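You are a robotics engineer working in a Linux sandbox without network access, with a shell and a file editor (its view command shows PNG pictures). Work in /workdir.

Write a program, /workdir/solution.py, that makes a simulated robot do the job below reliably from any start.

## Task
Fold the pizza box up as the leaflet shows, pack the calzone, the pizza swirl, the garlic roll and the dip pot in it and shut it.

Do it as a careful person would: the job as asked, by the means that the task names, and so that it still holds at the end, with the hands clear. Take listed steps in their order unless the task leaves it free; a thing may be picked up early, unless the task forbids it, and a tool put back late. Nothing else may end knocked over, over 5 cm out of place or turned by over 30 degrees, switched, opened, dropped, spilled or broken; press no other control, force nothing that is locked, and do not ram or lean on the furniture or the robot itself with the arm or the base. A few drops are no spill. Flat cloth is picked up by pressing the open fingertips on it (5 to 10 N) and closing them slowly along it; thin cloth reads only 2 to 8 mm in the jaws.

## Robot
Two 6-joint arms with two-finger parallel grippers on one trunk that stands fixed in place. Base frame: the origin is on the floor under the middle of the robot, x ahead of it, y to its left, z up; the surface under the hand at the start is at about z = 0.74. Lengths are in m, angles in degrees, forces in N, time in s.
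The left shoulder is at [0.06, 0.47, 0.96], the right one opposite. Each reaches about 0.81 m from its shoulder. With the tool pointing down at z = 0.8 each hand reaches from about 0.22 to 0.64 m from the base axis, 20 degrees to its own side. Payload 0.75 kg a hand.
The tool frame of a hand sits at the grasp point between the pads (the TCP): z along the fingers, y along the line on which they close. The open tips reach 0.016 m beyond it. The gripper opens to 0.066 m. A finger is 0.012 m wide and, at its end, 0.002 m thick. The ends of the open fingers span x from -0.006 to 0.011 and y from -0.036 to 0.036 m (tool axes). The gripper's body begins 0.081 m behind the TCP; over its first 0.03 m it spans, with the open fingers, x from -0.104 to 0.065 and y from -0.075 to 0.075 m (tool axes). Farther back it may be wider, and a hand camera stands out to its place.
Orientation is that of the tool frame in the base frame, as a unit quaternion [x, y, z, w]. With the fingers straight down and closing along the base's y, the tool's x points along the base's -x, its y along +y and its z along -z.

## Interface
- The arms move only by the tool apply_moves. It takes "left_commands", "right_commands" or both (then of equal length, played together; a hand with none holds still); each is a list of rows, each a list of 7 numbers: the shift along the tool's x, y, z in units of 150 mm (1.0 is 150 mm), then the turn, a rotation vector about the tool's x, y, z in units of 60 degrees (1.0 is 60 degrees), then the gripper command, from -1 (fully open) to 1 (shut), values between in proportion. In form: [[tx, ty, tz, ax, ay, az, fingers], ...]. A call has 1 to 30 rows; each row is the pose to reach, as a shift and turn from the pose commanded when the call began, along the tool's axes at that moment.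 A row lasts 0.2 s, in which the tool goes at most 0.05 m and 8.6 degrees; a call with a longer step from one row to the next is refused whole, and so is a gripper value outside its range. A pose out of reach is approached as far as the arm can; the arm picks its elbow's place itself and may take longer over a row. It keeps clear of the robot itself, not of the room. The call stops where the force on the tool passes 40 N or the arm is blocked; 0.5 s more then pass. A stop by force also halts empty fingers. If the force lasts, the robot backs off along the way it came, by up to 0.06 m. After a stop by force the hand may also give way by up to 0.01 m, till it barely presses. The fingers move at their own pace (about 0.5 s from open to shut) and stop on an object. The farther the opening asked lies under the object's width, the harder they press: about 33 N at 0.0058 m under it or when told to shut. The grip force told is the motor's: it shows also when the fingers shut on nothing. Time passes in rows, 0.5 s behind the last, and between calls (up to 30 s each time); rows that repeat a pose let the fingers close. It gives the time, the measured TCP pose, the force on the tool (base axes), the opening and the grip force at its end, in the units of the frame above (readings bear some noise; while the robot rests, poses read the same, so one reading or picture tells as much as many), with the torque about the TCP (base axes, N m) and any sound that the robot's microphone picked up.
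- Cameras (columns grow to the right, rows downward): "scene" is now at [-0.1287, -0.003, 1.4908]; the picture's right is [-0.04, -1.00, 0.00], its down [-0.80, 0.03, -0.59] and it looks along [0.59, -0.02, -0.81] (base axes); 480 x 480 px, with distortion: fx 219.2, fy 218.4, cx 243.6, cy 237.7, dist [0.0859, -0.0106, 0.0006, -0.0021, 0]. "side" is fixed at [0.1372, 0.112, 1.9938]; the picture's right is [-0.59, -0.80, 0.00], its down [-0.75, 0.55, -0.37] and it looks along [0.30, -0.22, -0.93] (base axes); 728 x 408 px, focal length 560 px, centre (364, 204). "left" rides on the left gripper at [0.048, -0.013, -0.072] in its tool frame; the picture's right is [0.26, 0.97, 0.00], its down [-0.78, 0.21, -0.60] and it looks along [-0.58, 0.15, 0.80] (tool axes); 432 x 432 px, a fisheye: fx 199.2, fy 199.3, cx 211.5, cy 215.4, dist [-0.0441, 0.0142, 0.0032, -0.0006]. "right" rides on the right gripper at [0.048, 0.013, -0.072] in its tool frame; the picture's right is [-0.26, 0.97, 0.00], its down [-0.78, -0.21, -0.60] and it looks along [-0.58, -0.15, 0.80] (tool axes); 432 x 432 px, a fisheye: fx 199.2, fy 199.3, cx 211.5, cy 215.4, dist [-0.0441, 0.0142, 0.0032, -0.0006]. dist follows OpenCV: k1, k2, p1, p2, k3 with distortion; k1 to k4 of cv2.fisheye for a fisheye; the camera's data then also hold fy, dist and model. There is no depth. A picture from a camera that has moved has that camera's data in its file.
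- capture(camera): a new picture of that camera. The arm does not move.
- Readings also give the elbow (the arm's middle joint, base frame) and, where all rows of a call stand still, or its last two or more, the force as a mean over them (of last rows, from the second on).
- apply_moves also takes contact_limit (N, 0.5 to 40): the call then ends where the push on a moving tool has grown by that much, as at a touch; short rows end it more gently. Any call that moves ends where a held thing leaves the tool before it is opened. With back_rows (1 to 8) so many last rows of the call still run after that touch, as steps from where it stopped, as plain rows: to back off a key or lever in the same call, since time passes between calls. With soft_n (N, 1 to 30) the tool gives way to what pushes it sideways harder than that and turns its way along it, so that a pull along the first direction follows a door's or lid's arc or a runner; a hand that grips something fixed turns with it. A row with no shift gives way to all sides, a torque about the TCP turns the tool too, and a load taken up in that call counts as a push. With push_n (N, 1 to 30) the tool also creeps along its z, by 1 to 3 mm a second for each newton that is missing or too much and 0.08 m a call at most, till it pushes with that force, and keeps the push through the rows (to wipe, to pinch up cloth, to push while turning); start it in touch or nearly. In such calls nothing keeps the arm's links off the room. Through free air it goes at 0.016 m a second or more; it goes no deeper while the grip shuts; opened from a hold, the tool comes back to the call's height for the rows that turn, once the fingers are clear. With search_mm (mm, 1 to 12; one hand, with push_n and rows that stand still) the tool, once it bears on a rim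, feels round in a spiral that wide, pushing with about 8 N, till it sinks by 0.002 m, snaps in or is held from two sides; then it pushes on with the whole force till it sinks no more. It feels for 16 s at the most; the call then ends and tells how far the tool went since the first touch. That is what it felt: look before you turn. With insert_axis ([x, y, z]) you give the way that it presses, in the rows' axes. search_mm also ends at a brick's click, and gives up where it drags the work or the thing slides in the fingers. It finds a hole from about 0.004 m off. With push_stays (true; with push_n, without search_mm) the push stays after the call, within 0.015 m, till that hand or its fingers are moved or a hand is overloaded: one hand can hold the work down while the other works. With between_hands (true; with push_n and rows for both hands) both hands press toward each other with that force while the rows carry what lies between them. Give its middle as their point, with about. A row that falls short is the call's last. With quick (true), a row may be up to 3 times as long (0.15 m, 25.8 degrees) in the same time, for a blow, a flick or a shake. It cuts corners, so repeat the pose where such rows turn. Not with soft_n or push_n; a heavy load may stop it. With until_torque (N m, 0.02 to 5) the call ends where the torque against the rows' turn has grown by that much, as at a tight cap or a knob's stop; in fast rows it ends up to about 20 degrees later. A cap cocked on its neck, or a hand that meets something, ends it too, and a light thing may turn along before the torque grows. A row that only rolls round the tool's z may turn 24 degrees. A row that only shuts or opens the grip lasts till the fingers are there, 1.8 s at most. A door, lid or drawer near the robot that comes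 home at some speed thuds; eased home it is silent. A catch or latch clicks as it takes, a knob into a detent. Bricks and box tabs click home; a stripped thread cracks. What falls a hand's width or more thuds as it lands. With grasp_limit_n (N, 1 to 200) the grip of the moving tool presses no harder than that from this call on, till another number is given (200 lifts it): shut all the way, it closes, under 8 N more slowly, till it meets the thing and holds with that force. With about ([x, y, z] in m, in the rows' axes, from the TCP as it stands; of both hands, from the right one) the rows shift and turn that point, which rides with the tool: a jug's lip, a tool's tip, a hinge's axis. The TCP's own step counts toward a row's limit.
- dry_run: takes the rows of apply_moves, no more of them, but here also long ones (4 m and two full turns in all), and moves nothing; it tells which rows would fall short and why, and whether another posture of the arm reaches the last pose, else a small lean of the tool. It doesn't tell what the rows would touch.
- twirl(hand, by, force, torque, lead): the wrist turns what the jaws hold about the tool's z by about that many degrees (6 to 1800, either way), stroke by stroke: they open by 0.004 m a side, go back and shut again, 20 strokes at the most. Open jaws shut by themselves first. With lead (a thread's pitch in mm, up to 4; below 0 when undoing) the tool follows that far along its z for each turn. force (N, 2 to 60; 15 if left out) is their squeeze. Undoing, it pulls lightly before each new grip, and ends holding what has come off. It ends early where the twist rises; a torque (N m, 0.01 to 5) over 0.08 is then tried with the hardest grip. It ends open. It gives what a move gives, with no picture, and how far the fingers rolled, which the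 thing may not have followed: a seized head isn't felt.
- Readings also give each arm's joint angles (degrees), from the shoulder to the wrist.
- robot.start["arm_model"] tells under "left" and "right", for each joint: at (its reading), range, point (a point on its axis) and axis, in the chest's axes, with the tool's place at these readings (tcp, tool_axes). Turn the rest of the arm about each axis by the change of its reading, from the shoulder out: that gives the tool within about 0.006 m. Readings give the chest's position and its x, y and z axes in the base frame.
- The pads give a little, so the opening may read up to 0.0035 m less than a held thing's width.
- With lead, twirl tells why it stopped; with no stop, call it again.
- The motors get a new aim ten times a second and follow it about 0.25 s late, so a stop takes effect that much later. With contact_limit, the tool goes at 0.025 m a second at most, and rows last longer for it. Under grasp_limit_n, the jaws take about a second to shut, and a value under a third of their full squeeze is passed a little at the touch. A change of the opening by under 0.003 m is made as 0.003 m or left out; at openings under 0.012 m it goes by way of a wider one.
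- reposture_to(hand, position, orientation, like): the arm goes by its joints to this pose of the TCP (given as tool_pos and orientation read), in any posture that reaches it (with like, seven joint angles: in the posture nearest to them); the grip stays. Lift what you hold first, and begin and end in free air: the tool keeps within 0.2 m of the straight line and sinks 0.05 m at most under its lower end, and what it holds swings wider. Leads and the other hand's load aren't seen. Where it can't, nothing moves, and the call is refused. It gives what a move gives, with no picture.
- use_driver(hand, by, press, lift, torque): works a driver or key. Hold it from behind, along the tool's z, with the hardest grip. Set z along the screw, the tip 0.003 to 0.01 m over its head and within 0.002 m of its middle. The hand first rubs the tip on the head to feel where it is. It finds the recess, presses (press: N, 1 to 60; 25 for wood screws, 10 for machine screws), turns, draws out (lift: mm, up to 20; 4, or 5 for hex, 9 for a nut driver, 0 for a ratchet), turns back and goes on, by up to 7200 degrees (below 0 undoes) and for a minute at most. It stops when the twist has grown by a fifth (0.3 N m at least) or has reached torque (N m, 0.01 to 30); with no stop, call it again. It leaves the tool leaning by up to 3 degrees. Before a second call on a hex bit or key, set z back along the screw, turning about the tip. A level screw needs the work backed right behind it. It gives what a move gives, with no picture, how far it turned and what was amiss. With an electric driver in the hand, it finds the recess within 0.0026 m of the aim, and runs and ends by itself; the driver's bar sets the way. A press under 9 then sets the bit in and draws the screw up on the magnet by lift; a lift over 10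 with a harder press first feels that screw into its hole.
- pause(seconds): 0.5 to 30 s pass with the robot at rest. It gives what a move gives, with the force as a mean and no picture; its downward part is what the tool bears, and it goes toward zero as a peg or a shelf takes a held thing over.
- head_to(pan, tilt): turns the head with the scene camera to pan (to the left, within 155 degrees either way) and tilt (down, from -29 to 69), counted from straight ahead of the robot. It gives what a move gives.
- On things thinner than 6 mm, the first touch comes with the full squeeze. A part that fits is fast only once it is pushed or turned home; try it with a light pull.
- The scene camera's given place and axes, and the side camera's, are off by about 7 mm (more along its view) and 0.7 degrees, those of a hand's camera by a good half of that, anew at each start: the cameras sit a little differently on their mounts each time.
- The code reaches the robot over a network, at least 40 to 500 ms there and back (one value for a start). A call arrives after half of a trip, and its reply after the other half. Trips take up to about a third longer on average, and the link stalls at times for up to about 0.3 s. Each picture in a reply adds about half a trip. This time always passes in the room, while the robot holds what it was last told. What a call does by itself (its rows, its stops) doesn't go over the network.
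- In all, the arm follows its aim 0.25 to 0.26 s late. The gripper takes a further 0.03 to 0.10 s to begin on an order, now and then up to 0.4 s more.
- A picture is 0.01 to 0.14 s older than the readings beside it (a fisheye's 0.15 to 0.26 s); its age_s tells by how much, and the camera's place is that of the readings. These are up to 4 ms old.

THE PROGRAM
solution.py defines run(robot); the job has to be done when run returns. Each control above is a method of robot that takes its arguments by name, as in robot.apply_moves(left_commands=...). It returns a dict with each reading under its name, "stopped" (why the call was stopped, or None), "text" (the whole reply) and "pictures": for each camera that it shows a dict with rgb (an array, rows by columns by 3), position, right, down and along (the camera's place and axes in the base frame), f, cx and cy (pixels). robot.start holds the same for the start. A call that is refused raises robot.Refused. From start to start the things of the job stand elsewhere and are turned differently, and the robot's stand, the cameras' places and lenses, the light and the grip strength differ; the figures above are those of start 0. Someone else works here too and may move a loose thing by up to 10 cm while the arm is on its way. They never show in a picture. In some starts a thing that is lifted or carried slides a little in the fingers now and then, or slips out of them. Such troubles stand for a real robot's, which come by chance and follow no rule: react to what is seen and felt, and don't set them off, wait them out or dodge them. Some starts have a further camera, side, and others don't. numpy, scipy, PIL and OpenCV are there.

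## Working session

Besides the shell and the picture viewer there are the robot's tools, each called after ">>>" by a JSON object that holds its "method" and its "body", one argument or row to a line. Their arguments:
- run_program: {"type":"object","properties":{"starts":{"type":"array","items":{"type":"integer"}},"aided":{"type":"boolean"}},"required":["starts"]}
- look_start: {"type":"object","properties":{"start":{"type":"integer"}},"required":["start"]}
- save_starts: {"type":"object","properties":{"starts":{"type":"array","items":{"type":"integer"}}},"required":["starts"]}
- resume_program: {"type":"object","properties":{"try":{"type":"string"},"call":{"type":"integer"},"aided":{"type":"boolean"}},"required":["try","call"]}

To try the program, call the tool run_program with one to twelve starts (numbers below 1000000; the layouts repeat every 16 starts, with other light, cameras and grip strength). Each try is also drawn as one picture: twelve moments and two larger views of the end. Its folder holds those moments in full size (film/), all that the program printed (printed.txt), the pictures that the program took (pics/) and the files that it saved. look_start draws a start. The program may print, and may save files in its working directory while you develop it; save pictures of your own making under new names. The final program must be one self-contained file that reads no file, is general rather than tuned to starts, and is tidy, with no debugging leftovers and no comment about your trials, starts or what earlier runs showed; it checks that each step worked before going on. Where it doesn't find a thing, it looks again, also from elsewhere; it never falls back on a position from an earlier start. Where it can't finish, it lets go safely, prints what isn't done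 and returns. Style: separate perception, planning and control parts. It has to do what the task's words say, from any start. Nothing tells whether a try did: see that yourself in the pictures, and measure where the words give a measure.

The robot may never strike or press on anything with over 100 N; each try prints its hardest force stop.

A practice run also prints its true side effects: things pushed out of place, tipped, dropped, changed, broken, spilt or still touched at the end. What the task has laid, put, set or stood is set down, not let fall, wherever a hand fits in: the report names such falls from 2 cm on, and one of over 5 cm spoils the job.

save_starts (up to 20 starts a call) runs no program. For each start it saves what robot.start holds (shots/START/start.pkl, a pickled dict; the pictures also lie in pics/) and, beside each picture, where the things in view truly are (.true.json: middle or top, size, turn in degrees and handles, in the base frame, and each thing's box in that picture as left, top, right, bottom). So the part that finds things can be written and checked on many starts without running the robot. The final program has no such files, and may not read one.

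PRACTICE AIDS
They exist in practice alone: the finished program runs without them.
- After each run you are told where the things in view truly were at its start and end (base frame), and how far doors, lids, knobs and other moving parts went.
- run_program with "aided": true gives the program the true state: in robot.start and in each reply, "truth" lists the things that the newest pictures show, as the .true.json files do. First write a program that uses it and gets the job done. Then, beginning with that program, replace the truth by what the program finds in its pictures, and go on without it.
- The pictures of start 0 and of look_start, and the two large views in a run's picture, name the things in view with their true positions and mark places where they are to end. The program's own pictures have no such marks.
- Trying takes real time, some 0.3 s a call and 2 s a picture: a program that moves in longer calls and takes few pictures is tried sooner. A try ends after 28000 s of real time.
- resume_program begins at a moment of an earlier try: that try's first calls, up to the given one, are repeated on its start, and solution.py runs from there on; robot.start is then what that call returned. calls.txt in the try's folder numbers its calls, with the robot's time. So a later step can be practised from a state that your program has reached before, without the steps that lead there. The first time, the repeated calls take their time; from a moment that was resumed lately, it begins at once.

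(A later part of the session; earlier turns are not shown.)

```bash
cd /workdir; cat src/control.py
```

```text
from plans import *

# ---------------------------------------------------------------------------
# Control: the arms
# ---------------------------------------------------------------------------

JOINT_STIFFNESS = np.array([58, 345, 295, 13, 48, 10.0])
JOINT_FRICTION = np.array([0.25, 0.15, 0.37, 0.3, 0.22, 0.3])


class Arm:
    """One arm, in true coordinates.

    `zero` holds the calibrated errors of the joint readings. Commands lead the wanted joint angles
    by the friction lag of each joint and by the give that the wanted wrench causes.
    """

    def __init__(self, robot, name):
        self.robot, self.name, self.reply = robot, name, robot.start
        chest = Frame(np.array(robot.start["chest axes"]).T, 1000 * np.array(robot.start["chest position"]))
        self.kin = Kinematics(robot.start["arm_model"][name], Frame(p=chest.p))
        self.shoulder = self.kin.points[1]
        self.zero, self.mount = np.zeros(6), Frame()
        self.seat = self.reading.inverse() @ stated_frame(robot.start["pictures"][name])
        self.sag = np.array([0, -0.35, 0, 0, 0, 0])
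        self.engaged, self.adrift, self.clicks = False, False, 0
        self.restart(self.width)

    def restart(self, width, commanded=None):
        """Go on from the measured pose, which after a stop is also the commanded one."""
        self.commanded = commanded or self.reading
        self.wanted = self.joints
        self.lead = np.zeros(6)
        self.aim = Aim(self.frame, width)

    def calibrate(self, zero, mount):
        self.zero, self.mount = zero, mount
        self.aim = replace(self.aim, frame=self.kin.forward(self.wanted + zero))

    def call(self, control, **arguments):
        self.reply = getattr(self.robot, control)(**arguments)
        self.clicks += str(self.reply.get("heard")).count("click")

    def sensed(self, key):
        return self.reply[f"{self.name}_{key}"]

    @property
    def reading(self):
        return Frame(Rotation.from_quat(self.sensed("orientation")).as_matrix(),
                     1000 * np.array(self.sensed("tool_pos")))

    @property
    def joints(self):
        return self.kin.inverse(self.reading, np.array(self.sensed("joint angles"))[Kinematics.JOINTS])[0]

    @property
    def frame(self):
        return self.kin.forward(self.joints + self.zero)

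    @property
    def width(self):
        return 1000 * self.sensed("grip_width")

    @property
    def force(self):
        return np.array(self.reply.get(f"{self.name}_mean force", self.sensed("ft_force")))

    @property
    def load(self):
        """For each joint, its load relative to the usual one; only the shoulder's varies much."""
        tool, points, _ = self.kin.chain(self.wanted)
        levers = np.hypot(*(np.array([points[2], points[4], tool.p]) - self.shoulder)[:, :2].T)
        return np.array([1, levers @ [0.75, 0.85, 0.4] / 610, 1, 1, 1, 1])

    @property
    def lag(self):
        """How far each joint stays behind its command when falling and when rising."""
        load = self.load
        return self.sag * load + np.outer([-1, 1], JOINT_FRICTION + [0, 0.48 * load[1], 0, 0, 0, 0])

    def tip(self, side=0):
        return self.frame(fingertip(side, self.width))

    def solve(self, path, q=None):
        """The aims and joint readings along a path, closer where a joint turns fast; None if the arm cannot follow."""
        q = (self.wanted if q is None else q) + self.zero
        aims, angles, ahead = [replace(self.aim, frame=self.kin.forward(q))], [], path[::-1]
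        while ahead:
            following, reached = self.kin.inverse(ahead[-1].frame, q)
            if reached and np.abs(following - q).max() < 20:
                q = following
                aims.append(ahead.pop())
                angles.append(q - self.zero)
                continue
            between = aims[-1].way_to(ahead[-1], 0.5, 0.15)
            if len(between) < 2:
                return None
            ahead.append(between[len(between) // 2 - 1])
        return aims[1:], angles

    def posture(self, frame):
        """The joint readings for a tool frame with the elbow up and the wrist bent down, or None."""
        away = frame(-WRIST * Z) - self.shoulder
        upper, forearm = np.degrees(link_slopes(away))
        q = np.array([atan2(away[1], away[0]) * self.kin.axes[0][2], 78.8 - upper, 11.2 + upper - forearm, 0, 0, 0])
        pitch = np.cross(self.kin.forward(q).R[:, 2], frame.R[:, 2])
        for joint, column, wanted in ((3, 1, pitch), (4, 2, frame.R[:, 2]), (5, 1, frame.R[:, 1])):
            tool, _, axes = self.kin.chain(q)
            q[joint] = atan2(np.cross(tool.R[:, column], wanted) @ axes[joint], tool.R[:, column] @ wanted)
        q, reached = self.kin.inverse(frame, q)
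        return q - self.zero if reached else None

    def flight(self, aim, start):
        """The aims and joint readings on a way joint by joint, no lower or farther ahead than its ends; None if out of reach."""
        goal, first = self.posture(aim.frame), self.kin.forward(start + self.zero)
        if goal is None:
            return None
        shares = np.linspace(0, 1, 2 + int(max(np.abs(goal - start).max() / 7, norm(aim.frame.p - first.p) / 40)))[1:]
        angles = [start + (goal - start) * s for s in shares]
        for i, q in enumerate(angles):
            frame = self.kin.forward(q + self.zero)
            shift = (X * min(0, max(aim.frame.p[0], first.p[0]) + 20 - frame.p[0])
                     + Z * max(0, min(aim.frame.p[2], first.p[2]) - frame.p[2]))
            if norm(shift) > 5:
                angles[i] = self.kin.inverse(frame.shifted(shift), q + self.zero)[0] - self.zero
        return [Aim(self.kin.forward(q + self.zero), aim.width) for q in angles], angles

    def fly(self, aim):
        flight = self.flight(aim, self.wanted)
        if flight is None:
            raise Failure(f"the {self.name} arm cannot reach {np.round(aim.frame.p)}")
        self.play(*flight, 0)

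    def move(self, *aims, step=25, swing=6, hold=1, **options):
        """Go through the aims on straight lines."""
        path = []
        for aim in aims:
            path += (path[-1] if path else self.aim).way_to(aim, step, swing)
        way = self.solve(path)
        if way is None:
            raise Failure(f"the {self.name} arm cannot reach {np.round(aims[-1].frame.p)}")
        self.play(*way, hold, **options)

    def reach(self, *aims, **options):
        """Move to a point in free air and get there exactly."""
        self.move(*aims, **options)
        self.learn()
        self.settle()

    def grip(self, width, rows=4, **options):
        self.move(replace(self.aim, width=width), hold=rows, **options)

    def wait(self, seconds):
        self.call("pause", seconds=seconds)

    def play(self, path, angles, hold, **options):
        rows, self.travel = [], np.zeros(6)
        for aim, q in zip(path, angles):
            change, self.wanted = q - self.wanted, q
            self.travel = np.where(change * self.travel < 0, 0, self.travel) + change
            lag = np.where(change < 0, *self.lag)
            self.lead = self.lead + np.clip(np.abs(change) / 0.15, 0, 1) * (lag - self.lead)
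            rows.append(self.row(aim))
        self.aim = path[-1]
        self.send(rows + rows[-1:] * hold, **options)

    def row(self, aim):
        give = np.degrees(self.kin.jacobian(self.wanted + self.zero)[1].T @ aim.wrench / JOINT_STIFFNESS)
        return Aim(self.kin.forward(self.wanted + self.lead + give), aim.width)

    def send(self, rows, **options):
        """Play commands. A stop for a thing that left the fingers is passed over: holds are checked by the opening."""
        stops = 0
        while rows:
            steps = []
            for row in rows:
                steps += (steps[-1] if steps else Aim(self.commanded, row.width)).way_to(row, 48, 8.3)
            batch, rows, back = steps[:30], steps[30:], self.commanded.inverse()
            commands = [[*(back @ row.frame).p / 150, *turn_vector((back @ row.frame).R) / 60,
                         float(np.clip(1 - 2 * row.width / OPEN, -1, 1))] for row in batch]
            self.call("apply_moves", **{f"{self.name}_commands": commands}, **options)
            self.commanded, stop = batch[-1].frame, self.reply["stopped"] or ""
            slip = re.search(r"row (\d+).*held thing left", stop)
            short = re.search(r"as far as the arm can: row (\d+)", self.reply["text"])
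            if slip and stops < 4:
                self.commanded, rows, stops = self.reading, batch[min(int(slip[1]), len(batch)) - 1:] + rows, stops + 1
            elif stop:
                self.restart(batch[-1].width)
                raise Failure(f"the {self.name} arm {stop}")
            elif short:
                self.commanded, self.adrift = batch[min(int(short[1]), len(batch)) - 1].frame, True
                if norm(self.commanded.p - (batch + rows)[-1].frame.p) > 8:
                    self.restart(batch[-1].width, self.commanded)
                    raise Failure(f"the {self.name} arm fell short")
                return

    def realign(self):
        """After a row that fell short, make the robot's commanded pose the one that is kept here."""
        if self.adrift:
            with suppress(self.robot.Refused):
                self.call("reposture_to", hand=self.name, position=list(self.commanded.p / 1000),
                          orientation=list(Rotation.from_matrix(self.commanded.R).as_quat()), like=list(self.sensed("joint angles")))
                self.adrift = False

    def learn(self):
        """Learn the joints' sag from a move through free air."""
        surprise = self.lead + self.wanted - self.joints - np.where(self.travel < 0, *self.lag)
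        self.sag += 0.4 * surprise / self.load * ((np.abs(self.travel) > 0.3) & (np.abs(surprise) < 2))
        self.travel = np.zeros(6)

    def settle(self, tries=2, tolerance=0.8):
        """Nudge the joints that fell short."""
        for _ in range(tries):
            frame = self.frame
            if norm(frame.p - self.aim.frame.p) < tolerance and norm(turn_vector(frame.R @ self.aim.frame.R.T)) < 0.4:
                break
            short = self.wanted - self.joints
            lead = self.lead + short
            lead = np.where(short > 0, np.maximum(lead, self.lag[1]), np.minimum(lead, self.lag[0]))
            self.lead = self.lead + np.clip(np.abs(short) / 0.15, 0, 1) * (lead - self.lead)
            self.send([self.row(self.aim)] * 2)

    def rest(self):
        """Take the lead out of the command, so that the arm does not creep on while it stands."""
        self.lead = self.lag.mean(0)
        self.send([self.row(self.aim)])

    def shoot(self):
        """A picture from the hand's camera, taken at rest."""
        self.wait(0.5)
        picture = self.robot.capture(camera=self.name)["pictures"][self.name]
        return Shot(picture, self.kin, self.kin.inverse(stated_frame(picture) @ self.seat.inverse(), self.joints)[0], self.seat)

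    def view(self):
        shot = self.shoot()
        return View(shot.picture, shot.frame(self.zero, self.mount))
```

```bash
cd /workdir; cat src/plans.py
```

```text
from food import *

# ---------------------------------------------------------------------------
# Planning: the tool's poses in each manoeuvre
# ---------------------------------------------------------------------------

OPEN = 66.0
DOWN = np.diag([-1.0, 1.0, -1.0])
CREASE_MOMENT = 140.0
HAND = np.array([(x, y, z) for x in (-28, 28) for y in (-75, 75) for z in (-81, -125)]
                + [(-104, y, z) for y in (-22, 22) for z in (-81, -125)]
                + [(65, y, z) for y in (-20, 20) for z in (-60, -100)]
                + [(x, y, -225) for x in (-40, 40) for y in (-40, 40)], float)


def fingertip(side=0, width=0.0):
    """The end of a finger's inner face in the tool frame; side 0 is between the two."""
    return np.array([2.5, side * width / 2, 16.0])


@dataclass
class Aim:
    """A tool frame, a jaw opening, and the wrench to exert there (about the TCP, N and N m)."""

    frame: Frame
    width: float
    wrench: np.ndarray = field(default_factory=lambda: np.zeros(6))

    @staticmethod
    def tip_at(point, R, width, side=0, force=(0, 0, 0)):
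        return Aim(Frame(R, point - R @ fingertip(side, width)), width).pushing(force, point)

    def pushing(self, force, point=None):
        lever = self.frame.R @ fingertip() if point is None else point - self.frame.p
        return replace(self, wrench=self.wrench + np.r_[force, np.cross(lever / 1000, force)])

    def shifted(self, shift):
        return Aim(self.frame.shifted(shift), self.width)

    def backed(self, distance):
        return self.shifted(-distance * self.frame.R[:, 2])

    def opened(self, width):
        return Aim(self.frame, width)

    def hull(self):
        fingers = [(2.5, side * (self.width / 2 + out), z) for side in (-1, 1) for out, z in ((2, 16), (10, -10), (18, -35), (32, -60))]
        return self.frame(np.r_[fingers, HAND])

    def way_to(self, other, step, swing):
        shift, vector = other.frame.p - self.frame.p, turn_vector(other.frame.R @ self.frame.R.T)
        count = max(1, math.ceil(norm(shift) / step), math.ceil(norm(vector) / swing))
        return [Aim(Frame(turn(vector * s) @ self.frame.R, self.frame.p + shift * s),
                    self.width + (other.width - self.width) * s,
                    self.wrench + (other.wrench - self.wrench) * s)
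                for s in np.arange(1, count + 1) / count]


def pointing(z, y):
    """Tool axes with the fingers along z, closing along y."""
    z = unit(z)
    y = unit(y - z * (y @ z))
    return np.c_[np.cross(y, z), y, z]


def leaning(box, tilt, roll=0.0):
    """The tool leaning towards the box's front; unrolled, it closes across the box with its camera below."""
    return box.frame.R @ turn(-X * tilt) @ pointing(-Z, X) @ turn(Z * roll)


class Manoeuvre:
    """The poses of one piece of work on a box; `option` is one of the ways in which it can be done."""

    OPTIONS = (0,)

    def __init__(self, box, option, name=None):
        self.box, self.option, self.name = box, option, name

    def poses(self):
        """The aims that the left and the right arm pass through."""
        return [], []

    def footing(self):
        """Points that need the table under them."""
        return []

    def states(self):
        """The shapes that the box takes on the table."""
        return [self.box]


class Slide(Manoeuvre):
    """Both open fingertips of the right hand on the base, to drag the blank."""

    def aim(self):
        return Aim.tip_at(self.box.frame([0, -10, CARD]), leaning(self.box, 0, 180), OPEN)

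    def hover(self):
        return self.aim().shifted(Z * 100)

    def poses(self):
        return [], [self.aim()]


class Straddle(Manoeuvre):
    """The right hand astride a crease, slanted along it: the inner finger on the parent panel's side."""

    OPTIONS = (0, 10, -10, 20, -20)

    def __init__(self, box, option, name, along=0.0):
        super().__init__(box, option, name)
        self.crease, self.length = box.crease(name) @ Frame(p=Y * along), PANELS[name].length
        self.outer = 1 if name.startswith("near") else -1

    def orientation(self, lean):
        return self.crease.R @ turn(-Y * lean) @ turn(-X * self.option) @ pointing(-Z, self.outer * X)

    def standing(self, inside, lean, width, height=0.0, force=np.zeros(3), share=0.0):
        """The inner fingertip on the parent panel; the outer one bears a share of the force."""
        point = self.crease([-inside, 0, CARD / 2 + height])
        aim = Aim.tip_at(point, self.orientation(lean), width, -self.outer, force * (1 - share))
        return aim.pushing(force * share, aim.frame(fingertip(self.outer, width)))

    def on_flap(self, angle, radius, lean, width, side, press=0.0):
        """One fingertip on its face of the flap (side 1 is the outer one)."""
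        point = self.crease(turn(-Y * angle) @ [radius, 0, -side * CARD / 2])
        return Aim.tip_at(point, self.orientation(lean), width, side * self.outer, -Z * press)

    def gripping(self, angle, depth, lean=None, press=0.0):
        """The flap between the jaws; where the tool leans less than the flap, the jaws part just enough."""
        lean = angle - 90 if lean is None else lean
        gap = (depth + 5) * sin(angle - 90 - lean)
        aim = self.on_flap(angle, self.length - depth, lean, CARD + gap, 1, press)
        return aim if gap > 1 else replace(aim, width=0)

    def hover(self):
        return self.standing(18, 0, OPEN, 100)

    def poses(self):
        return [], [self.gripping(90, 20)]


class Handle(Straddle):
    """The grip that steadies the box while its front is folded: on the near side, leaning away from the left hand."""

    OPTIONS = (20,)

    def __init__(self, box, option=20, name="near side"):
        super().__init__(box, option, name, 58)

    def held(self, lift=0.0):
        return self.gripping(90, 20).shifted(Z * lift)


class Lever(Straddle):
    """Prising a flap off the table, with the hand square to the crease."""

    OPTIONS = (0,)
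    LEANS = (0, 2.5, 5, 8, 11, 14, 18, 22, 26, 30)

    def poses(self):
        return [], [self.hover(), self.standing(18, 0, OPEN), self.standing(18, 16, 60), self.standing(18, 33, 50)]

    def footing(self):
        return [self.crease([-18, 0, 0]), self.crease([self.length + 2, 0, 0])]


class Overfold(Straddle):
    """Folding a flap far enough past upright for it to spring back to upright."""

    DEPTH, GOAL = 14.0, 146.0

    def way(self):
        return [self.gripping(angle, self.DEPTH, min(angle - 90, 50), 15 * ((angle - 85) / (self.GOAL - 85)) ** 2)
                for angle in np.linspace(90, self.GOAL, 12)]

    def poses(self):
        return [], [self.hover(), self.gripping(80, self.DEPTH)] + self.way()[1::2]

    def footing(self):
        return [self.crease([10, 0, 0])]


class Ear(Manoeuvre):
    """The upright right hand on both faces of an ear, while the left one holds the blank down."""

    def __init__(self, box, option, name):
        super().__init__(box, option, name)
        crease = box.crease(name)
        self.up = np.sign(crease.R[2, 1])
        self.hinge, self.out = crease([0, self.up * 8.5, 0]), unit(crease.R[:, 0] * [1, 1, 0])
        self.goal = 163.0 if "front" in name else 175.0
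        self.anchor = box.frame([-72 if name == "far front ear" else 72, 185, CARD])

    def aim(self, angle, width, roll=0.0, press=0.0):
        along = turn(-Z * self.up * angle) @ self.out
        R = turn(-Z * self.up * roll) @ pointing(-Z, np.cross(along, Z))
        return Aim.tip_at(self.hinge + along * (PANELS[self.name].length - 17), R, width, force=-Z * press)

    def hold(self):
        return Aim.tip_at(self.anchor, leaning(self.box, 28), 0)

    def poses(self):
        return [self.hold()], [self.aim(angle, 0) for angle in (-40, 0, 45, 90, 135, self.goal)]

    def footing(self):
        return [self.anchor]


class Scoop(Manoeuvre):
    """The lower finger of the open left hand lifts the front, while the right hand tips the box to let it under."""

    ACROSS, LIFT = -57.0, 62.0

    def finger(self, point, tilt):
        R = leaning(self.box, tilt, -90)
        return Aim.tip_at(point, R, OPEN, int(np.sign(R[:, 1] @ self.box.frame.R[:, 1])))

    def under(self, along, height):
        return self.finger(self.box.frame([self.ACROSS, along, height]), 42)

    def behind(self, wall, tilt=42):
        return self.finger(self.box.folded(front_wall=wall).placements()["front wall"]([self.ACROSS, 132.5, 0]), tilt)

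    def extent(self):
        """How far the front reaches out."""
        at, back = self.box.placements(), self.box.frame.inverse()
        return max(back(at[name]([0, end, 0]))[1] for name, end in (("wall top", 148), ("inner wall", 201)))

    def way(self):
        """In front of the edge, under it, and on up towards the front wall."""
        edge = self.extent()
        return [self.under(edge + 21, 18), self.under(edge - 27, 16), self.under(edge - 41, min(34, edge - 128))]

    def hover(self):
        return self.under(190, 110)

    def poses(self):
        left = [self.hover(), *self.way(), self.behind(45), self.behind(90)]
        return left, [Handle(self.box).held(lift) for lift in (0, self.LIFT)]


class RollOver(Scoop):
    """One left fingertip behind the front wall and the other behind the inner wall, rolling both over the ears."""

    KEYS = [(45, 14, 30, 50, 0), (60, 14, 32, 52, 20), (75, 14, 32, 52, 50), (90, 16, 32, 50, 55), (90, 45, 32, 50, 50),
            (90, 70, 32, 42), (90, 90, 33, 25), (90, 105, 34, 10), (90, 120, 35, 0), (90, 140, 37, 0)]

    def aim(self, wall, top, radius, tilt, width=None, share=1.0):
        """Without a given width, the jaws open just so far that the outer finger backs the front wall."""
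        first = min(max(top / 2, top - 10), 90)
        at = self.box.folded(front_wall=wall, wall_top=first, inner_wall=top - first).placements()
        inner, hinge = at["inner wall"]([self.ACROSS, 151.3 + radius, 0]), at["front wall"]([self.ACROSS, 96.5, 0])
        R = leaning(self.box, tilt, -90)
        side = -int(np.sign(R[:, 1] @ self.box.frame.R[:, 1]))
        across, normal = -side * R[:, 1], at["front wall"].R[:, 2]
        push = at["inner wall"].R[:, 2] * CREASE_MOMENT / (radius + 3) * share
        if width is not None:
            return Aim.tip_at(inner, R, width, side, push)
        width = (hinge - inner) @ normal / (across @ normal)
        lever = norm(inner + across * width - hinge) if tilt > 91 - wall else 46
        lack = CREASE_MOMENT * share - np.cross(inner - hinge, push) @ self.box.frame.R[:, 0]
        return Aim.tip_at(inner, R, width, side, push).pushing(normal * max(lack, 0) / lever,
                                                               hinge + at["front wall"].R[:, 1] * lever)

    def entry(self):
        return self.aim(*self.KEYS[0]).shifted(self.box.frame.R @ [0, 38, 8])

    def hover(self):
        return self.under(150, 125)

    def poses(self):
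        return [self.entry(), *[self.aim(*key) for key in self.KEYS[::2]], Seat(self.box, 0).around(10)], [Handle(self.box).held()]

    def states(self):
        return [self.box.folded(front_wall=min(self.box.angles["front wall"], 45))]


class Seat(Manoeuvre):
    """Squeezing the rolled wall until its tabs find their slots, and pressing them in from above."""

    def around(self, width, height=9.0):
        R = leaning(self.box, 0, -90)
        side = int(np.sign(R[:, 1] @ self.box.frame.R[:, 1]))
        return Aim.tip_at(self.box.frame([Scoop.ACROSS, 99, height]), R, width, side)

    def on_top(self):
        return Aim.tip_at(self.box.frame([-20, 90, 52.5]), leaning(self.box, 0, 180), 0)

    def hover(self):
        return self.around(OPEN, 130)

    def poses(self):
        return [], [self.around(10), self.on_top()]


class LidLift(Manoeuvre):
    """The right hand on the flap, creasing the back wall, the lid and the flap, while the left one holds the base."""

    DEPTH = 18.0
    KEYS = [(0, 0, 70), (30, 8, 50), (60, 8, 25), (91, 8, 5), (91, 38, -15), (88, 22, 0), (60, 16, 45), (35, 5, 129), (46, 15, 76)]
    DWELL = (KEYS[4], KEYS[7])

    def aim(self, wall, lid, flap):
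        return Straddle(self.box.folded(back_wall=wall, lid=lid), 0, "flap").gripping(flap, self.DEPTH)

    def hold(self):
        return Aim.tip_at(self.box.frame([-30, 20, CARD]), leaning(self.box, 38, -90), 0)

    def poses(self):
        return [self.hold()], [self.aim(*key) for key in self.KEYS]


class Closing(Manoeuvre):
    """The right hand pushes the lid over and then backs the box; the left one tucks the flap in."""

    TUCK = [(70, 80), (71, 92), (72, 102), (73, 112), (77, 112), (80, 110)]

    def hold(self):
        return Aim.tip_at(self.box.frame([-35, 93, 51.5]), leaning(self.box, 38, -90), 0)

    def hover(self):
        return self.hold().backed(90)

    def on_lid(self, wall, lid):
        point = self.box.folded(back_wall=wall, lid=lid).placements()["lid"]([20, -239, 0])
        return Aim.tip_at(point, self.box.frame.R @ turn(X * np.interp(wall, [40, 90], [65, 55])) @ DOWN, 0)

    def backstop(self, gap, rise=0.0):
        return Aim.tip_at(self.box.frame([-15, -98 - gap, 40 + rise]), self.box.frame.R @ turn(X * 50) @ DOWN, 0)

    def corner(self, lid, flap, tilt=None, width=None):
        """One left fingertip on the lid and the other on the flap, or else with the given tilt and opening."""
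        at = self.box.folded(back_wall=90, lid=lid, flap=flap).placements()
        upper = at["lid"]([-15, -295, 0])
        if tilt is None:
            span = (at["flap"]([-15, -350, 0]) - upper) @ self.box.frame.R
            tilt, width = atan2(-span[2], span[1]), norm(span)
        R = leaning(self.box, tilt, -90)
        return Aim.tip_at(upper, R, width, int(np.sign(-R[:, 1] @ self.box.frame.R[:, 1])))

    def poses(self):
        left = [self.hold(), self.corner(69, 74, 8, 62).shifted(Z * 40), self.corner(73, 112), self.corner(90, 90, 8, 62)]
        return left, [self.on_lid(*key) for key in ((42, 14), (65, 14), (90, 14), (90, 68))] + [self.backstop(1), self.backstop(30, 40)]


def holding(tilt, bank=0.0):
    """The tool's frame from the foot of a piece of food, heading along x, with the fingertips just off the ground."""
    R = turn(X * bank) @ turn(-Y * tilt) @ DOWN
    lowest = min((R @ [x, y, 16])[2] for x in (-6, 11) for y in (-30, 30))
    return Frame(R, -(R @ [2.5, 0, 8]) * [1, 1, 0] + Z * (0.5 - lowest))


class Packing(Manoeuvre):
    """The left hand setting the food down; each slot has its place in the box, the tool's heading and its tilt."""

    SLOTS = {"calzone": (-38, 24, 0, 20), "pizza swirl": (35, 36, 10, 20),
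             "garlic roll": (35, -30, 15, 31), "dip pot": (-32, -50, 15, 31)}

    def slot(self, food):
        across, along, heading, _ = self.SLOTS[food]
        return self.box.frame @ Frame(turn(Z * (heading - 90)), [across, along, CARD])

    def aim(self, food, hold):
        """A hand that leans far is righted a little, to keep its camera above the other pieces."""
        excess = max(0, atan2(hold.R[0, 2], -hold.R[2, 2]) - 35)
        return Aim(self.slot(food) @ Frame(turn(Y * excess), Z * (1 + 20 * sin(excess))) @ hold, 0)

    def hover(self):
        return Aim.tip_at(self.box.frame([0, 70, 130]), leaning(self.box, 10), OPEN)

    def poses(self):
        aims = [self.aim(food, holding(slot[3])).opened(56) for food, slot in self.SLOTS.items()]
        return aims + [aim.shifted(Z * 70) for aim in aims], []


@dataclass
class Picking:
    """The left hand round a piece of food, leaning as it will in the box."""

    place: Frame
    hold: Frame
    margin: float = 0.0

    def aim(self):
        return Aim(self.place @ self.hold, OPEN)

    def hover(self):
        return self.aim().backed(70).shifted(Z * 20)


# ---------------------------------------------------------------------------
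# Planning: where on the table a manoeuvre is done
# ---------------------------------------------------------------------------


class Planner:
    """Rates places for the box, given as rows of x, y and yaw, by the least margin in millimetres that they leave."""

    AMPLE = 25.0

    def __init__(self, room, shoulders):
        self.room, self.shoulders = room, shoulders

    @staticmethod
    def carried(points, places, anchored=True):
        """Points of a box at the origin, for the box at each place."""
        points, angle = np.reshape(points, (-1, 3)), np.radians(places[:, 2:])
        x = np.cos(angle) * points[:, 0] - np.sin(angle) * points[:, 1] + places[:, :1] * anchored
        y = np.sin(angle) * points[:, 0] + np.cos(angle) * points[:, 1] + places[:, 1:2] * anchored
        return np.stack([x, y, np.broadcast_to(points[:, 2], x.shape)], -1)

    @staticmethod
    def reach(shoulder, wrists, fingers, jaws):
        """The margin to the stretched and the folded arm and to the wrist's limits; `jaws` is None if they may flip."""
        def dot(a, b):
            return (a * b).sum(-1)

        def angle(a, b, axis):
            return np.abs(np.degrees(np.arctan2(dot(np.cross(a, b), axis), dot(a, b))))

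        away = wrists - shoulder
        level, distance = np.hypot(away[..., 0], away[..., 1]), np.linalg.norm(away, axis=-1)
        slope = link_slopes(away)[1]
        forearm = away * [1, 1, 0] * (np.cos(slope) / level)[..., None] + Z * np.sin(slope)[..., None]
        bend, pitch = np.degrees(np.arccos(np.clip(dot(forearm, fingers), -1, 1))), np.cross(forearm, fingers)
        margins = [585 - distance, distance - 230, 3 * (bend - 7), 3 * (126 - bend), 150 - angle(np.cross(Z, away), pitch, forearm)]
        return np.minimum.reduce(margins + ([] if jaws is None else [2 * (170 - angle(pitch, jaws, fingers))]))

    def clearance(self, points):
        """The margin to the room; a lack of it weighs much more than one of reach."""
        clearance = self.room.clearance(points)
        return 5 + np.minimum(clearance, 5 * clearance)

    def parts(self, manoeuvre, places):
        corners = [frame(np.c_[PANELS[name].outline, np.zeros(len(PANELS[name].outline))])
                   for box in manoeuvre.states() for name, frame in box.placements().items()]
        footing = manoeuvre.footing() + [manoeuvre.box.frame([x, y, 0]) for x in (-70, 70) for y in (-140, 70)]
        parts = [self.clearance(self.carried(np.vstack(corners), places)), self.room.support(self.carried(footing, places)) + 10]
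        for shoulder, aims in zip(self.shoulders, manoeuvre.poses()):
            if aims:
                parts.append(self.clearance(self.carried([aim.hull() for aim in aims], places)))
                fingers, jaws = (self.carried([aim.frame.R[:, i] for aim in aims], places, False) for i in (2, 1))
                wrists = self.carried([aim.backed(WRIST).frame.p for aim in aims], places)
                parts.append(self.reach(shoulder, wrists, fingers, None if isinstance(manoeuvre, Ear) else jaws))
        return np.array([part.min(1) for part in parts])

    def margins(self, kind, name, box, places):
        """For each option of a kind of manoeuvre, the margin at each place."""
        origin = replace(box, frame=Frame(p=Z * TABLE))
        return np.array([self.parts(kind(origin, option, name), places).min(0) for option in kind.OPTIONS])

    def rate(self, work, box, places):
        return np.min([self.margins(kind, name, box, places).max(0) for kind, name in work], 0)

    def manoeuvre(self, kind, name, box):
        """The manoeuvre for the box where it is, with the first option that leaves ample margin, or the best."""
        margins = self.margins(kind, name, box, box.place[None])[:, 0]
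        return kind(box, kind.OPTIONS[np.minimum(margins, self.AMPLE).argmax()], name)

    def best_place(self, work, box):
        """The box at the best place for a list of manoeuvres, and the margin there."""
        places = np.stack(np.meshgrid(range(240, 501, 20), range(-380, -39, 20), range(-36, 37, 6)), -1).reshape(-1, 3)
        for steps in ([7, 7, 2], None):
            margins = self.rate(work, box, places)
            merit = np.minimum(margins, 1.8 * self.AMPLE) - np.linalg.norm((places - box.place) * [1, 1, 3], axis=1) / 25
            best = merit.argmax()
            if steps:
                places = places[best] + steps * np.stack(np.meshgrid(*[np.arange(-2, 3)] * 3), -1).reshape(-1, 3)
        return box.at(places[best]), margins[best]

    @staticmethod
    def above(points, things, radius):
        """How far points stay beside or above upright cylinders with these tops."""
        apart = points[..., None, :] - things
        return np.maximum(np.hypot(apart[..., 0], apart[..., 1]) - radius, apart[..., 2]).min(-1)

    def headroom(self, aims, box):
        """For each aim, how far the hand stays from the room and above the box."""
        hulls, rim = np.array([aim.hull() for aim in aims]), placed(box, Edges.PANEL[::3], Edges.POINT[::3])
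        return np.minimum(self.above(hulls, rim, 35), self.room.clearance(hulls)).min(-1)

    def picking(self, food, places, box):
        """The way to take a piece of food that is in reach and clear of the platform, the box and the other pieces."""
        place, shoulder, least = places[food], self.shoulders[0], Packing.SLOTS[food][3]
        heading = atan2(*(place.p - shoulder)[1::-1])
        if food == "calzone":
            heading += (place.yaw - heading + 90) % 180 - 90
        rim = placed(box, Edges.PANEL[::3], Edges.POINT[::3])
        others = np.array([Z * -1e3] + [other.p + Z * 24 for name, other in places.items() if name != food])

        def plan(swing, tilt, bank):
            picking = Picking(Frame(turn(Z * (heading + swing)), place.p), holding(tilt, bank))
            aims = picking.aim(), picking.hover()
            hull, axes = aims[0].hull(), np.array([aim.frame.R for aim in aims])
            reach = self.reach(shoulder, np.array([aim.backed(WRIST).frame.p for aim in aims]), axes[..., 2], axes[..., 1])
            margins = [reach, self.room.surroundings(hull) + 5, self.above(hull, others, 25), self.above(hull, rim, 8), [10]]
            return replace(picking, margin=np.concatenate(margins).min() - 0.05 * abs(swing) - 0.1 * (tilt - least) + 0.25 * bank)

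        swings = (0, -10, 10) if food == "calzone" else range(-60, 61, 15)
        options = product(swings, range(least, 48, 3), (0, -6, -12, -18))
        return max((plan(*option) for option in options), key=lambda picking: picking.margin)


def overviews(arm, box, name):
    """Aims high above a crease, from which the hand's camera looks both ways along it."""
    crease = box.crease(name)
    away = (crease([25, 0, 0]) - arm.shoulder) * [1, 1, 0]
    point = (arm.shoulder + away * min(1, 540 / norm(away))) * [1, 1, 0] + Z * (TABLE + 190)
    found = []
    for heading in (90, 270):
        for offset in (0, 20, -20):
            aim = Aim(Frame(turn(Z * (crease.yaw + heading + offset)) @ DOWN, point), OPEN)
            q = arm.posture(aim.frame)
            if q is not None and abs(q[5]) < 170:
                found.append((-abs(q[5] - arm.wanted[5]), aim))
                break
    return [aim for _, aim in sorted(found, key=lambda item: item[0])]


def lookout(arm, point):
    """An aim from which the hand's camera looks down on a point, or as near to that as the arm reaches."""
    away = (point - arm.shoulder) * [1, 1, 0]
    over = (arm.shoulder + unit(away) * np.clip(norm(away) - 10, 260, 545)) * [1, 1, 0] + Z * (TABLE + 155)
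    return Aim(Frame(turn(Z * atan2(away[1], away[0])) @ DOWN, over), OPEN)


def calibration_poses(arm, blank, room, count=10):
    """Tool frames from which a hand's camera sees the blank, in postures as unlike each other as can be."""
    random, found = np.random.default_rng(1), []
    along, lean = ((-220, 60), (-30, 30)) if arm.name == "right" else ((-40, 100), (-50, 5))
    for _ in range(20000):
        target = blank.frame([random.uniform(-30, 30), random.uniform(*along), 0])
        R = turn(X * random.uniform(*lean)) @ turn(Y * random.uniform(-30, 25)) @ turn(Z * random.uniform(-150, 150)) @ DOWN
        sight = R @ arm.seat.R[:, 2]
        aim = Aim(Frame(R, target + sight / sight[2] * random.uniform(200, 260) - R @ arm.seat.p), OPEN)
        if (sight[2] < -0.6 and aim.hull()[:, 2].min() > TABLE + 105 and room.clearance(aim.hull()).min() > 60
                and 270 < norm(aim.backed(WRIST).frame.p - arm.shoulder) < 560):
            q = arm.posture(aim.frame)
            if q is not None and 18 < q[4] < 115 and abs(q[3]) < 90 and abs(q[5]) < 160:
                found.append((q, aim))
        if len(found) == 120:
            break
    if len(found) < count:
        raise Failure(f"the {arm.name} hand cannot look at the blank")
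    postures, chosen = np.array([q for q, _ in found]) / [15, 15, 20, 25, 20, 60], [0]
    while len(chosen) < count:
        chosen.append(int(np.linalg.norm(postures[:, None] - postures[chosen], axis=2).min(1).argmax()))
    return [found[i][1] for i in sorted(chosen, key=lambda i: postures[i, 5])]
```

```bash
cd /workdir; sed -n 1,330p src/job.py
```

```text
from control import *

# ---------------------------------------------------------------------------
# Control: moving about, looking, and shifting the box
# ---------------------------------------------------------------------------


class Workplace:
    """The two arms, what is known of the room and the box, and the moves that every step needs."""

    def __init__(self, robot):
        self.robot = robot
        self.arms = self.left, self.right = Arm(robot, "left"), Arm(robot, "right")
        self.box = self.room = self.planner = self.eye = None
        self.food = {}

    def parking(self, arm):
        return Aim.tip_at(np.array([330, 490 * np.sign(arm.shoulder[1]), TABLE + 280]), DOWN, OPEN)

    def scene(self):
        picture = self.robot.capture(camera="scene")["pictures"]["scene"]
        return View(picture, self.eye or stated_frame(picture))

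    def discover(self):
        """Find the blank and the room with the scene camera."""
        for pan, tilt in ((-12, 54), (0, 48), (-25, 58)):
            self.robot.head_to(pan=pan, tilt=tilt)
            self.eye = None
            view = self.scene()
            self.box = find_blank(view)
            count, share = support(self.box, [view])
            if count > 150 and share > 0.6:
                self.room = survey(view, self.box)
                self.planner = Planner(self.room, [arm.shoulder for arm in self.arms])
                return view
        raise Failure("the flat box is not in sight")

    def prepare(self):
        """Survey the table, and calibrate the arms and the cameras on the flat blank."""
        for arm in self.arms:
            self.park(arm)
        for _ in range(3):
            self.discover()
            shots = []
            for arm in self.arms:
                shots.append([])
                for aim in calibration_poses(arm, self.box, self.room):
                    self.travel(arm, aim)
                    arm.learn()
                    shots[-1].append(arm.shoot())
                self.park(arm)
            view = self.scene()
            if norm(find_blank(view).place - self.box.place) > 4:
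                continue
            fits, blank, agreeing = calibrate(shots, self.box)
            if agreeing >= 0.7:
                for arm, fit in zip(self.arms, fits):
                    arm.calibrate(*fit)
                view.frame = blank.frame @ self.box.frame.inverse() @ view.frame
                resect(view, blank, [10] * 3 + [0.7] * 3)
                self.box, self.eye = blank, view.frame
                self.room = self.planner.room = survey(view, blank)
                return
        raise Failure("the cameras' pictures of the blank do not agree")

    def travel(self, arm, aim):
        """Fly to an aim, by way of higher points where the direct way is not clear."""
        def raised(end, height):
            return end.shifted(Z * max(0, TABLE + height - end.frame.p[2])).opened(aim.width)

        needed, best = min(25, self.planner.headroom([arm.aim, aim], self.box).min() - 5), (-np.inf, None)
        routes = [[]] + [[raised(arm.aim, height), raised(aim, height)] for height in (140, 210, 290)]
        for route in routes + [[route[0], self.parking(arm).opened(aim.width), route[1]] for route in routes[1:]]:
            path, angles = [], [arm.wanted]
            for point in route + [aim]:
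                leg = arm.flight(point, angles[-1])
                if leg is None:
                    break
                path, angles = path + leg[0], angles + leg[1]
            else:
                best = max(best, (self.planner.headroom(path, self.box).min(), (path, angles[1:])), key=lambda way: way[0])
                if best[0] >= needed:
                    break
        if best[0] < min(needed, 0):
            raise Failure(f"the {arm.name} arm has no clear way to {np.round(aim.frame.p)}")
        arm.play(*best[1], 0)
        arm.realign()

    def park(self, arm):
        if self.planner is None:
            arm.fly(self.parking(arm))
        elif norm(arm.aim.frame.p - self.parking(arm).frame.p) > 30:
            self.travel(arm, self.parking(arm))

    def withdraw(self, arm):
        """Let go of whatever the hand holds or presses, and back out along the fingers."""
        arm.engaged = False
        if norm(arm.aim.frame.p - self.parking(arm).frame.p) < 30:
            return
        arm.restart(arm.aim.width, arm.commanded)
        with suppress(Failure):
            arm.move(arm.aim.opened(min(OPEN, arm.width + 16) if arm.width > 1 else 0), hold=3)
        for way in ([arm.aim.backed(30), arm.aim.backed(60).shifted(Z * 30)], [arm.aim.shifted(Z * 70)]):
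            with suppress(Failure):
                return arm.move(*way)

    def clear(self):
        """Both hands off the work and out of the scene camera's way."""
        for arm in self.arms:
            self.withdraw(arm)
        for arm in self.arms:
            with suppress(Failure):
                self.park(arm)

    def look(self, views):
        """Update the box from pictures; where it is not in them, find it from the head and fail."""
        found = track(self.box, views) or track(self.box, views, wide=True)
        if found is None:
            self.clear()
            self.box = track(replace(self.box, unsure={}), [self.scene()], wide=True) or self.box
            raise Failure("the box is not where it was")
        self.box = found

    def make_way(self, arm):
        for other in self.arms:
            if other is not arm and not other.engaged:
                self.park(other)

    def inspect(self, name):
        """See from above how far a crease is folded, if that is not known."""
        if name in self.box.unsure:
            self.make_way(self.right)
            views = []
            for aim in overviews(self.right, self.box, name):
                self.travel(self.right, aim)
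                views.append(self.right.view())
            self.look(views)

    def approach(self, arm, kind, name=None, work=None, hover=lambda plan: plan.hover()):
        """Get the box to a place that suits a manoeuvre and the hand over it; the manoeuvre, from a fresh look."""
        work = [(kind, name)] if work is None else work
        for _ in range(5):
            self.station(work)
            self.make_way(arm)
            self.travel(arm, hover(self.planner.manoeuvre(kind, name, self.box)))
            arm.learn()
            before = self.box
            self.look([arm.view()])
            if norm((self.box.place - before.place) * [1, 1, 3]) < 45 and self.better_place(work) is None:
                return self.planner.manoeuvre(kind, name, self.box)
        raise Failure("the box does not stay where it is needed")

    def better_place(self, work, held=False):
        """The box at a place that suits the work clearly better than its own, if that leaves little margin."""
        margin = self.planner.rate(work, self.box, self.box.place[None])[0] if work else np.inf
        if margin < (Planner.AMPLE if held else 12):
            goal, best = self.planner.best_place(work, self.box)
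            if best > margin + (3 if held else 7) and norm((goal.place - self.box.place) * [1, 1, 3]) > 10:
                return goal
        return None

    def station(self, work):
        """Move the box if the work cannot well be done where it is."""
        goal = self.better_place(work)
        if goal is None:
            return
        self.unhold()
        ends, handles = np.array([self.box.place, goal.place]), [name for name in SIDES if self.box.angles[name] > 65]
        margins = {name: self.planner.margins(Straddle, name, self.box, ends).min(1).max() for name in handles}
        if max(margins.values(), default=-np.inf) > -10:
            self.carry(self.approach(self.right, Straddle, max(margins, key=margins.get), work=[]), goal)
            self.right.move(self.right.aim.shifted(-Z * 3))
            self.unpinch()
        else:
            self.slide(self.approach(self.right, Slide, work=[]), goal)

    def carry(self, grip, goal):
        """Take the box by a side and draw it to a place."""
        self.pinch(grip, 20, 0)
        self.right.reach(self.right.aim.shifted(Z * 3), type(grip)(goal, grip.option, grip.name).gripping(90, 20).shifted(Z * 3))
        self.box = goal

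    def slide(self, plan, goal):
        """Drag the box to a place, going on by as much as the hand stays behind."""
        arm, press = self.right, -Z * 21
        arm.reach(plan.aim().shifted(Z * 8))
        arm.move(plan.aim(), plan.aim().pushing(press), step=3, hold=3)
        hold, place = arm.frame.inverse() @ plan.box.frame, goal.place
        for _ in range(3):
            arm.move(Slide(goal.at(place), 0).aim().pushing(press), step=8, swing=3, hold=2)
            self.box = self.box.at(Box(arm.frame @ hold).place)
            place = place + goal.place - self.box.place
        there = Slide(self.box, 0).aim()
        arm.move(there.pushing(press), there, there.shifted(Z * 5), there.shifted(Z * 100))

    def pinch(self, grip, depth, lean):
        """Take a raised flap between the right hand's fingers, bringing it in line with them."""
        arm, angle, radius = self.right, self.box.angles[grip.name], grip.length - depth

        def around(angle, play):
            return grip.on_flap(angle, radius, lean, CARD + depth * sin(abs(90 + lean - angle)) + play, -1)

        wide = around(angle, 20)
        wide = wide.shifted(-10 * grip.outer * wide.frame.R[:, 1])
        arm.reach(wide.backed(depth + 15))
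        arm.reach(wide, step=12)
        arm.move(*[around(a, 4) for a in np.linspace(angle, 90 + lean, 5)], around(90 + lean, 0).opened(0),
                 hold=4, grasp_limit_n=200)
        if arm.sensed("finger_force") < 15:
            arm.grip(14, 3)
            arm.grip(0, 5)
        self.check_pinch()
        arm.engaged = True

    def check_pinch(self):
        if not 0.8 < self.right.width < 7:
            raise Failure("the right hand does not hold the card")

    def unpinch(self):
        self.right.move(self.right.aim.opened(24), hold=4)
        self.right.move(self.right.aim.backed(60))
        self.right.engaged = False

    def hold(self, aim, press):
        """Keep the box in place with the left hand's shut fingers."""
        self.travel(self.left, aim.shifted(Z * 80))
        self.left.reach(aim.shifted(Z * 8))
        self.left.move(aim, aim.pushing(-Z * press), step=3, hold=2)
        self.left.engaged = True

    def unhold(self):
        if self.left.engaged:
            self.left.move(self.left.aim.shifted(Z * 3), self.left.aim.shifted(Z * 80))
            self.left.engaged = False


# ---------------------------------------------------------------------------
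# Control: the steps of the job
# ---------------------------------------------------------------------------

FRONT = {"front wall": (0, 99), "curl": (0, 96)}
LID = {"back wall": (0, 96), "lid": (0, 96), "flap": (20, 120)}


class Job(Workplace):
    """Each step looks at what is there, does what is still missing and looks again."""

    PARAM = 20, 24, 0.15

    def lever(self, plan):
        """With the inner fingertip as the pivot, draw the flap's edge up on the outer one.

        A flat flap needs a firm grip at first; it eases off as the hand leans, so that the pivot does not slide.
        """
        arm, angle = self.right, self.box.angles[plan.name]
        self.box, flat = self.box.loosened({plan.name: (0, min(angle + 54, 100))}), angle < 12
        reach = plan.length * cos(angle) + CARD / 2 * sin(angle)
        inside = min(20, OPEN - 3.5 - reach)
        width, floor = min(reach + inside + 5, OPEN), reach - 8 if angle < 24 else 14
        lean, grip, press, share = (-atan2(CARD, width), *self.PARAM[:2], 0.3) if flat else (-1.5, 9, 21, 0)
        arm.reach(plan.standing(inside, lean, width, 12 + plan.length * sin(angle)))
        arm.reach(plan.standing(inside, lean, width, 6), step=10)
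        arm.move(plan.standing(inside, lean, width), plan.standing(inside, lean, width, -1, -Z * 22, share), step=3, hold=3)
        force = -Z * 22 * np.clip(26 / max(arm.force[2], 1), 0.9, 1.6)
        arm.move(replace(plan.standing(inside, lean, width, -1, force, share), width=floor), hold=5, grasp_limit_n=min(grip, 12))
        inside, width = min(inside, -plan.crease.inverse()(arm.tip(-plan.outer))[0]), arm.width
        outward, radial = plan.crease.R[:, 0], unit((plan.crease.p - arm.shoulder) * [1, 1, 0])
        bearing = Z + self.PARAM[2] * outward + 6 / press * (outward @ radial) * radial
        with suppress(Failure):
            for lean in plan.LEANS:
                arm.move(replace(plan.standing(inside, lean, width, -1, force), width=floor), swing=1.5 if flat else 2.5,
                         hold=0, grasp_limit_n=min(grip, float(np.interp(lean, [0, 5, 11, 18, 24, 30], [14, grip, grip, 12, 8, 7]))))
                force += np.clip([0.6, 0.6, 1.2] * (arm.force - bearing * min(press, np.interp(lean, [11, 20, 30], [press, 24, 18]))), -10, 10)
                inside, width = inside - (width - arm.width) / 2, arm.width
                if width < floor + 1:
                    break
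            else:
                arm.wait(3)
        inside, width = inside + 4, min(OPEN, max(width + 12, 40))
        with suppress(Failure):
            arm.move(plan.standing(inside - 4, lean, arm.width, 0.5), plan.standing(inside, lean, width, 2), hold=2)
        way = [plan.standing(inside, lean, width, 10), plan.standing(inside, lean / 2, width, 22 + plan.length)]
        arm.move(*way if arm.solve(way) else [arm.aim.backed(30 + plan.length)], hold=0)

    def overfold(self, name, seconds):
        arm = self.right
        self.approach(arm, Straddle, name, [])
        goal = self.better_place([(Overfold, name)], held=True) or self.box
        plan = self.planner.manoeuvre(Overfold, name, goal)
        grip = Overfold(self.box, plan.option, name)
        self.travel(arm, grip.hover())
        end = name.split()[0]
        nearby = {f"{end} front ear": (-60, 15), f"{end} back ear": (-60, 15), f"{end} wing": (0, 21)}
        self.box = self.box.loosened({name: (1, 106)} | (nearby if name.endswith("side") else {}))
        self.pinch(grip, plan.DEPTH, -8)
        arm.move(plan.gripping(85, plan.DEPTH))
        self.box = self.box.at(goal.place)
        self.check_pinch()
        arm.move(*plan.way())
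        arm.wait(seconds)
        arm.move(*plan.way()[::-1])
        self.box = self.box.folded(**{name: 88}).loosened({name: (61, 106)})
        self.unpinch()

    def prise(self, name):
        """Lever a flap up until the fingers can take it."""
        for enough in [52] * 7 + [44] * 4:
            self.inspect(name)
            if self.box.angles[name] >= enough:
                return
            self.lever(self.approach(self.right, Lever, name))
        raise Failure(f"the {name} does not come up")

    def fold_up(self, name):
        """Fold a side or a wing so that it stays upright."""
        for enough in (84, 84, 80, 76):
            self.prise(name)
            if self.box.angles[name] >= enough:
                return
            self.overfold(name, 30 if name.endswith("side") else 20)
        raise Failure(f"the {name} does not stay upright")

    def turn_ear(self, name):
        arm = self.right
        self.inspect(name)
        for enough in (76, 76, 70, 65):
            work = [(Ear, other) for other in (EARS[:3] if name in EARS[:3] else [name])]
            self.station(work)
            anchor = Ear(self.box, 0, name).hold()
            if not self.left.engaged or norm(anchor.frame.p - self.left.aim.frame.p) > 25:
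```

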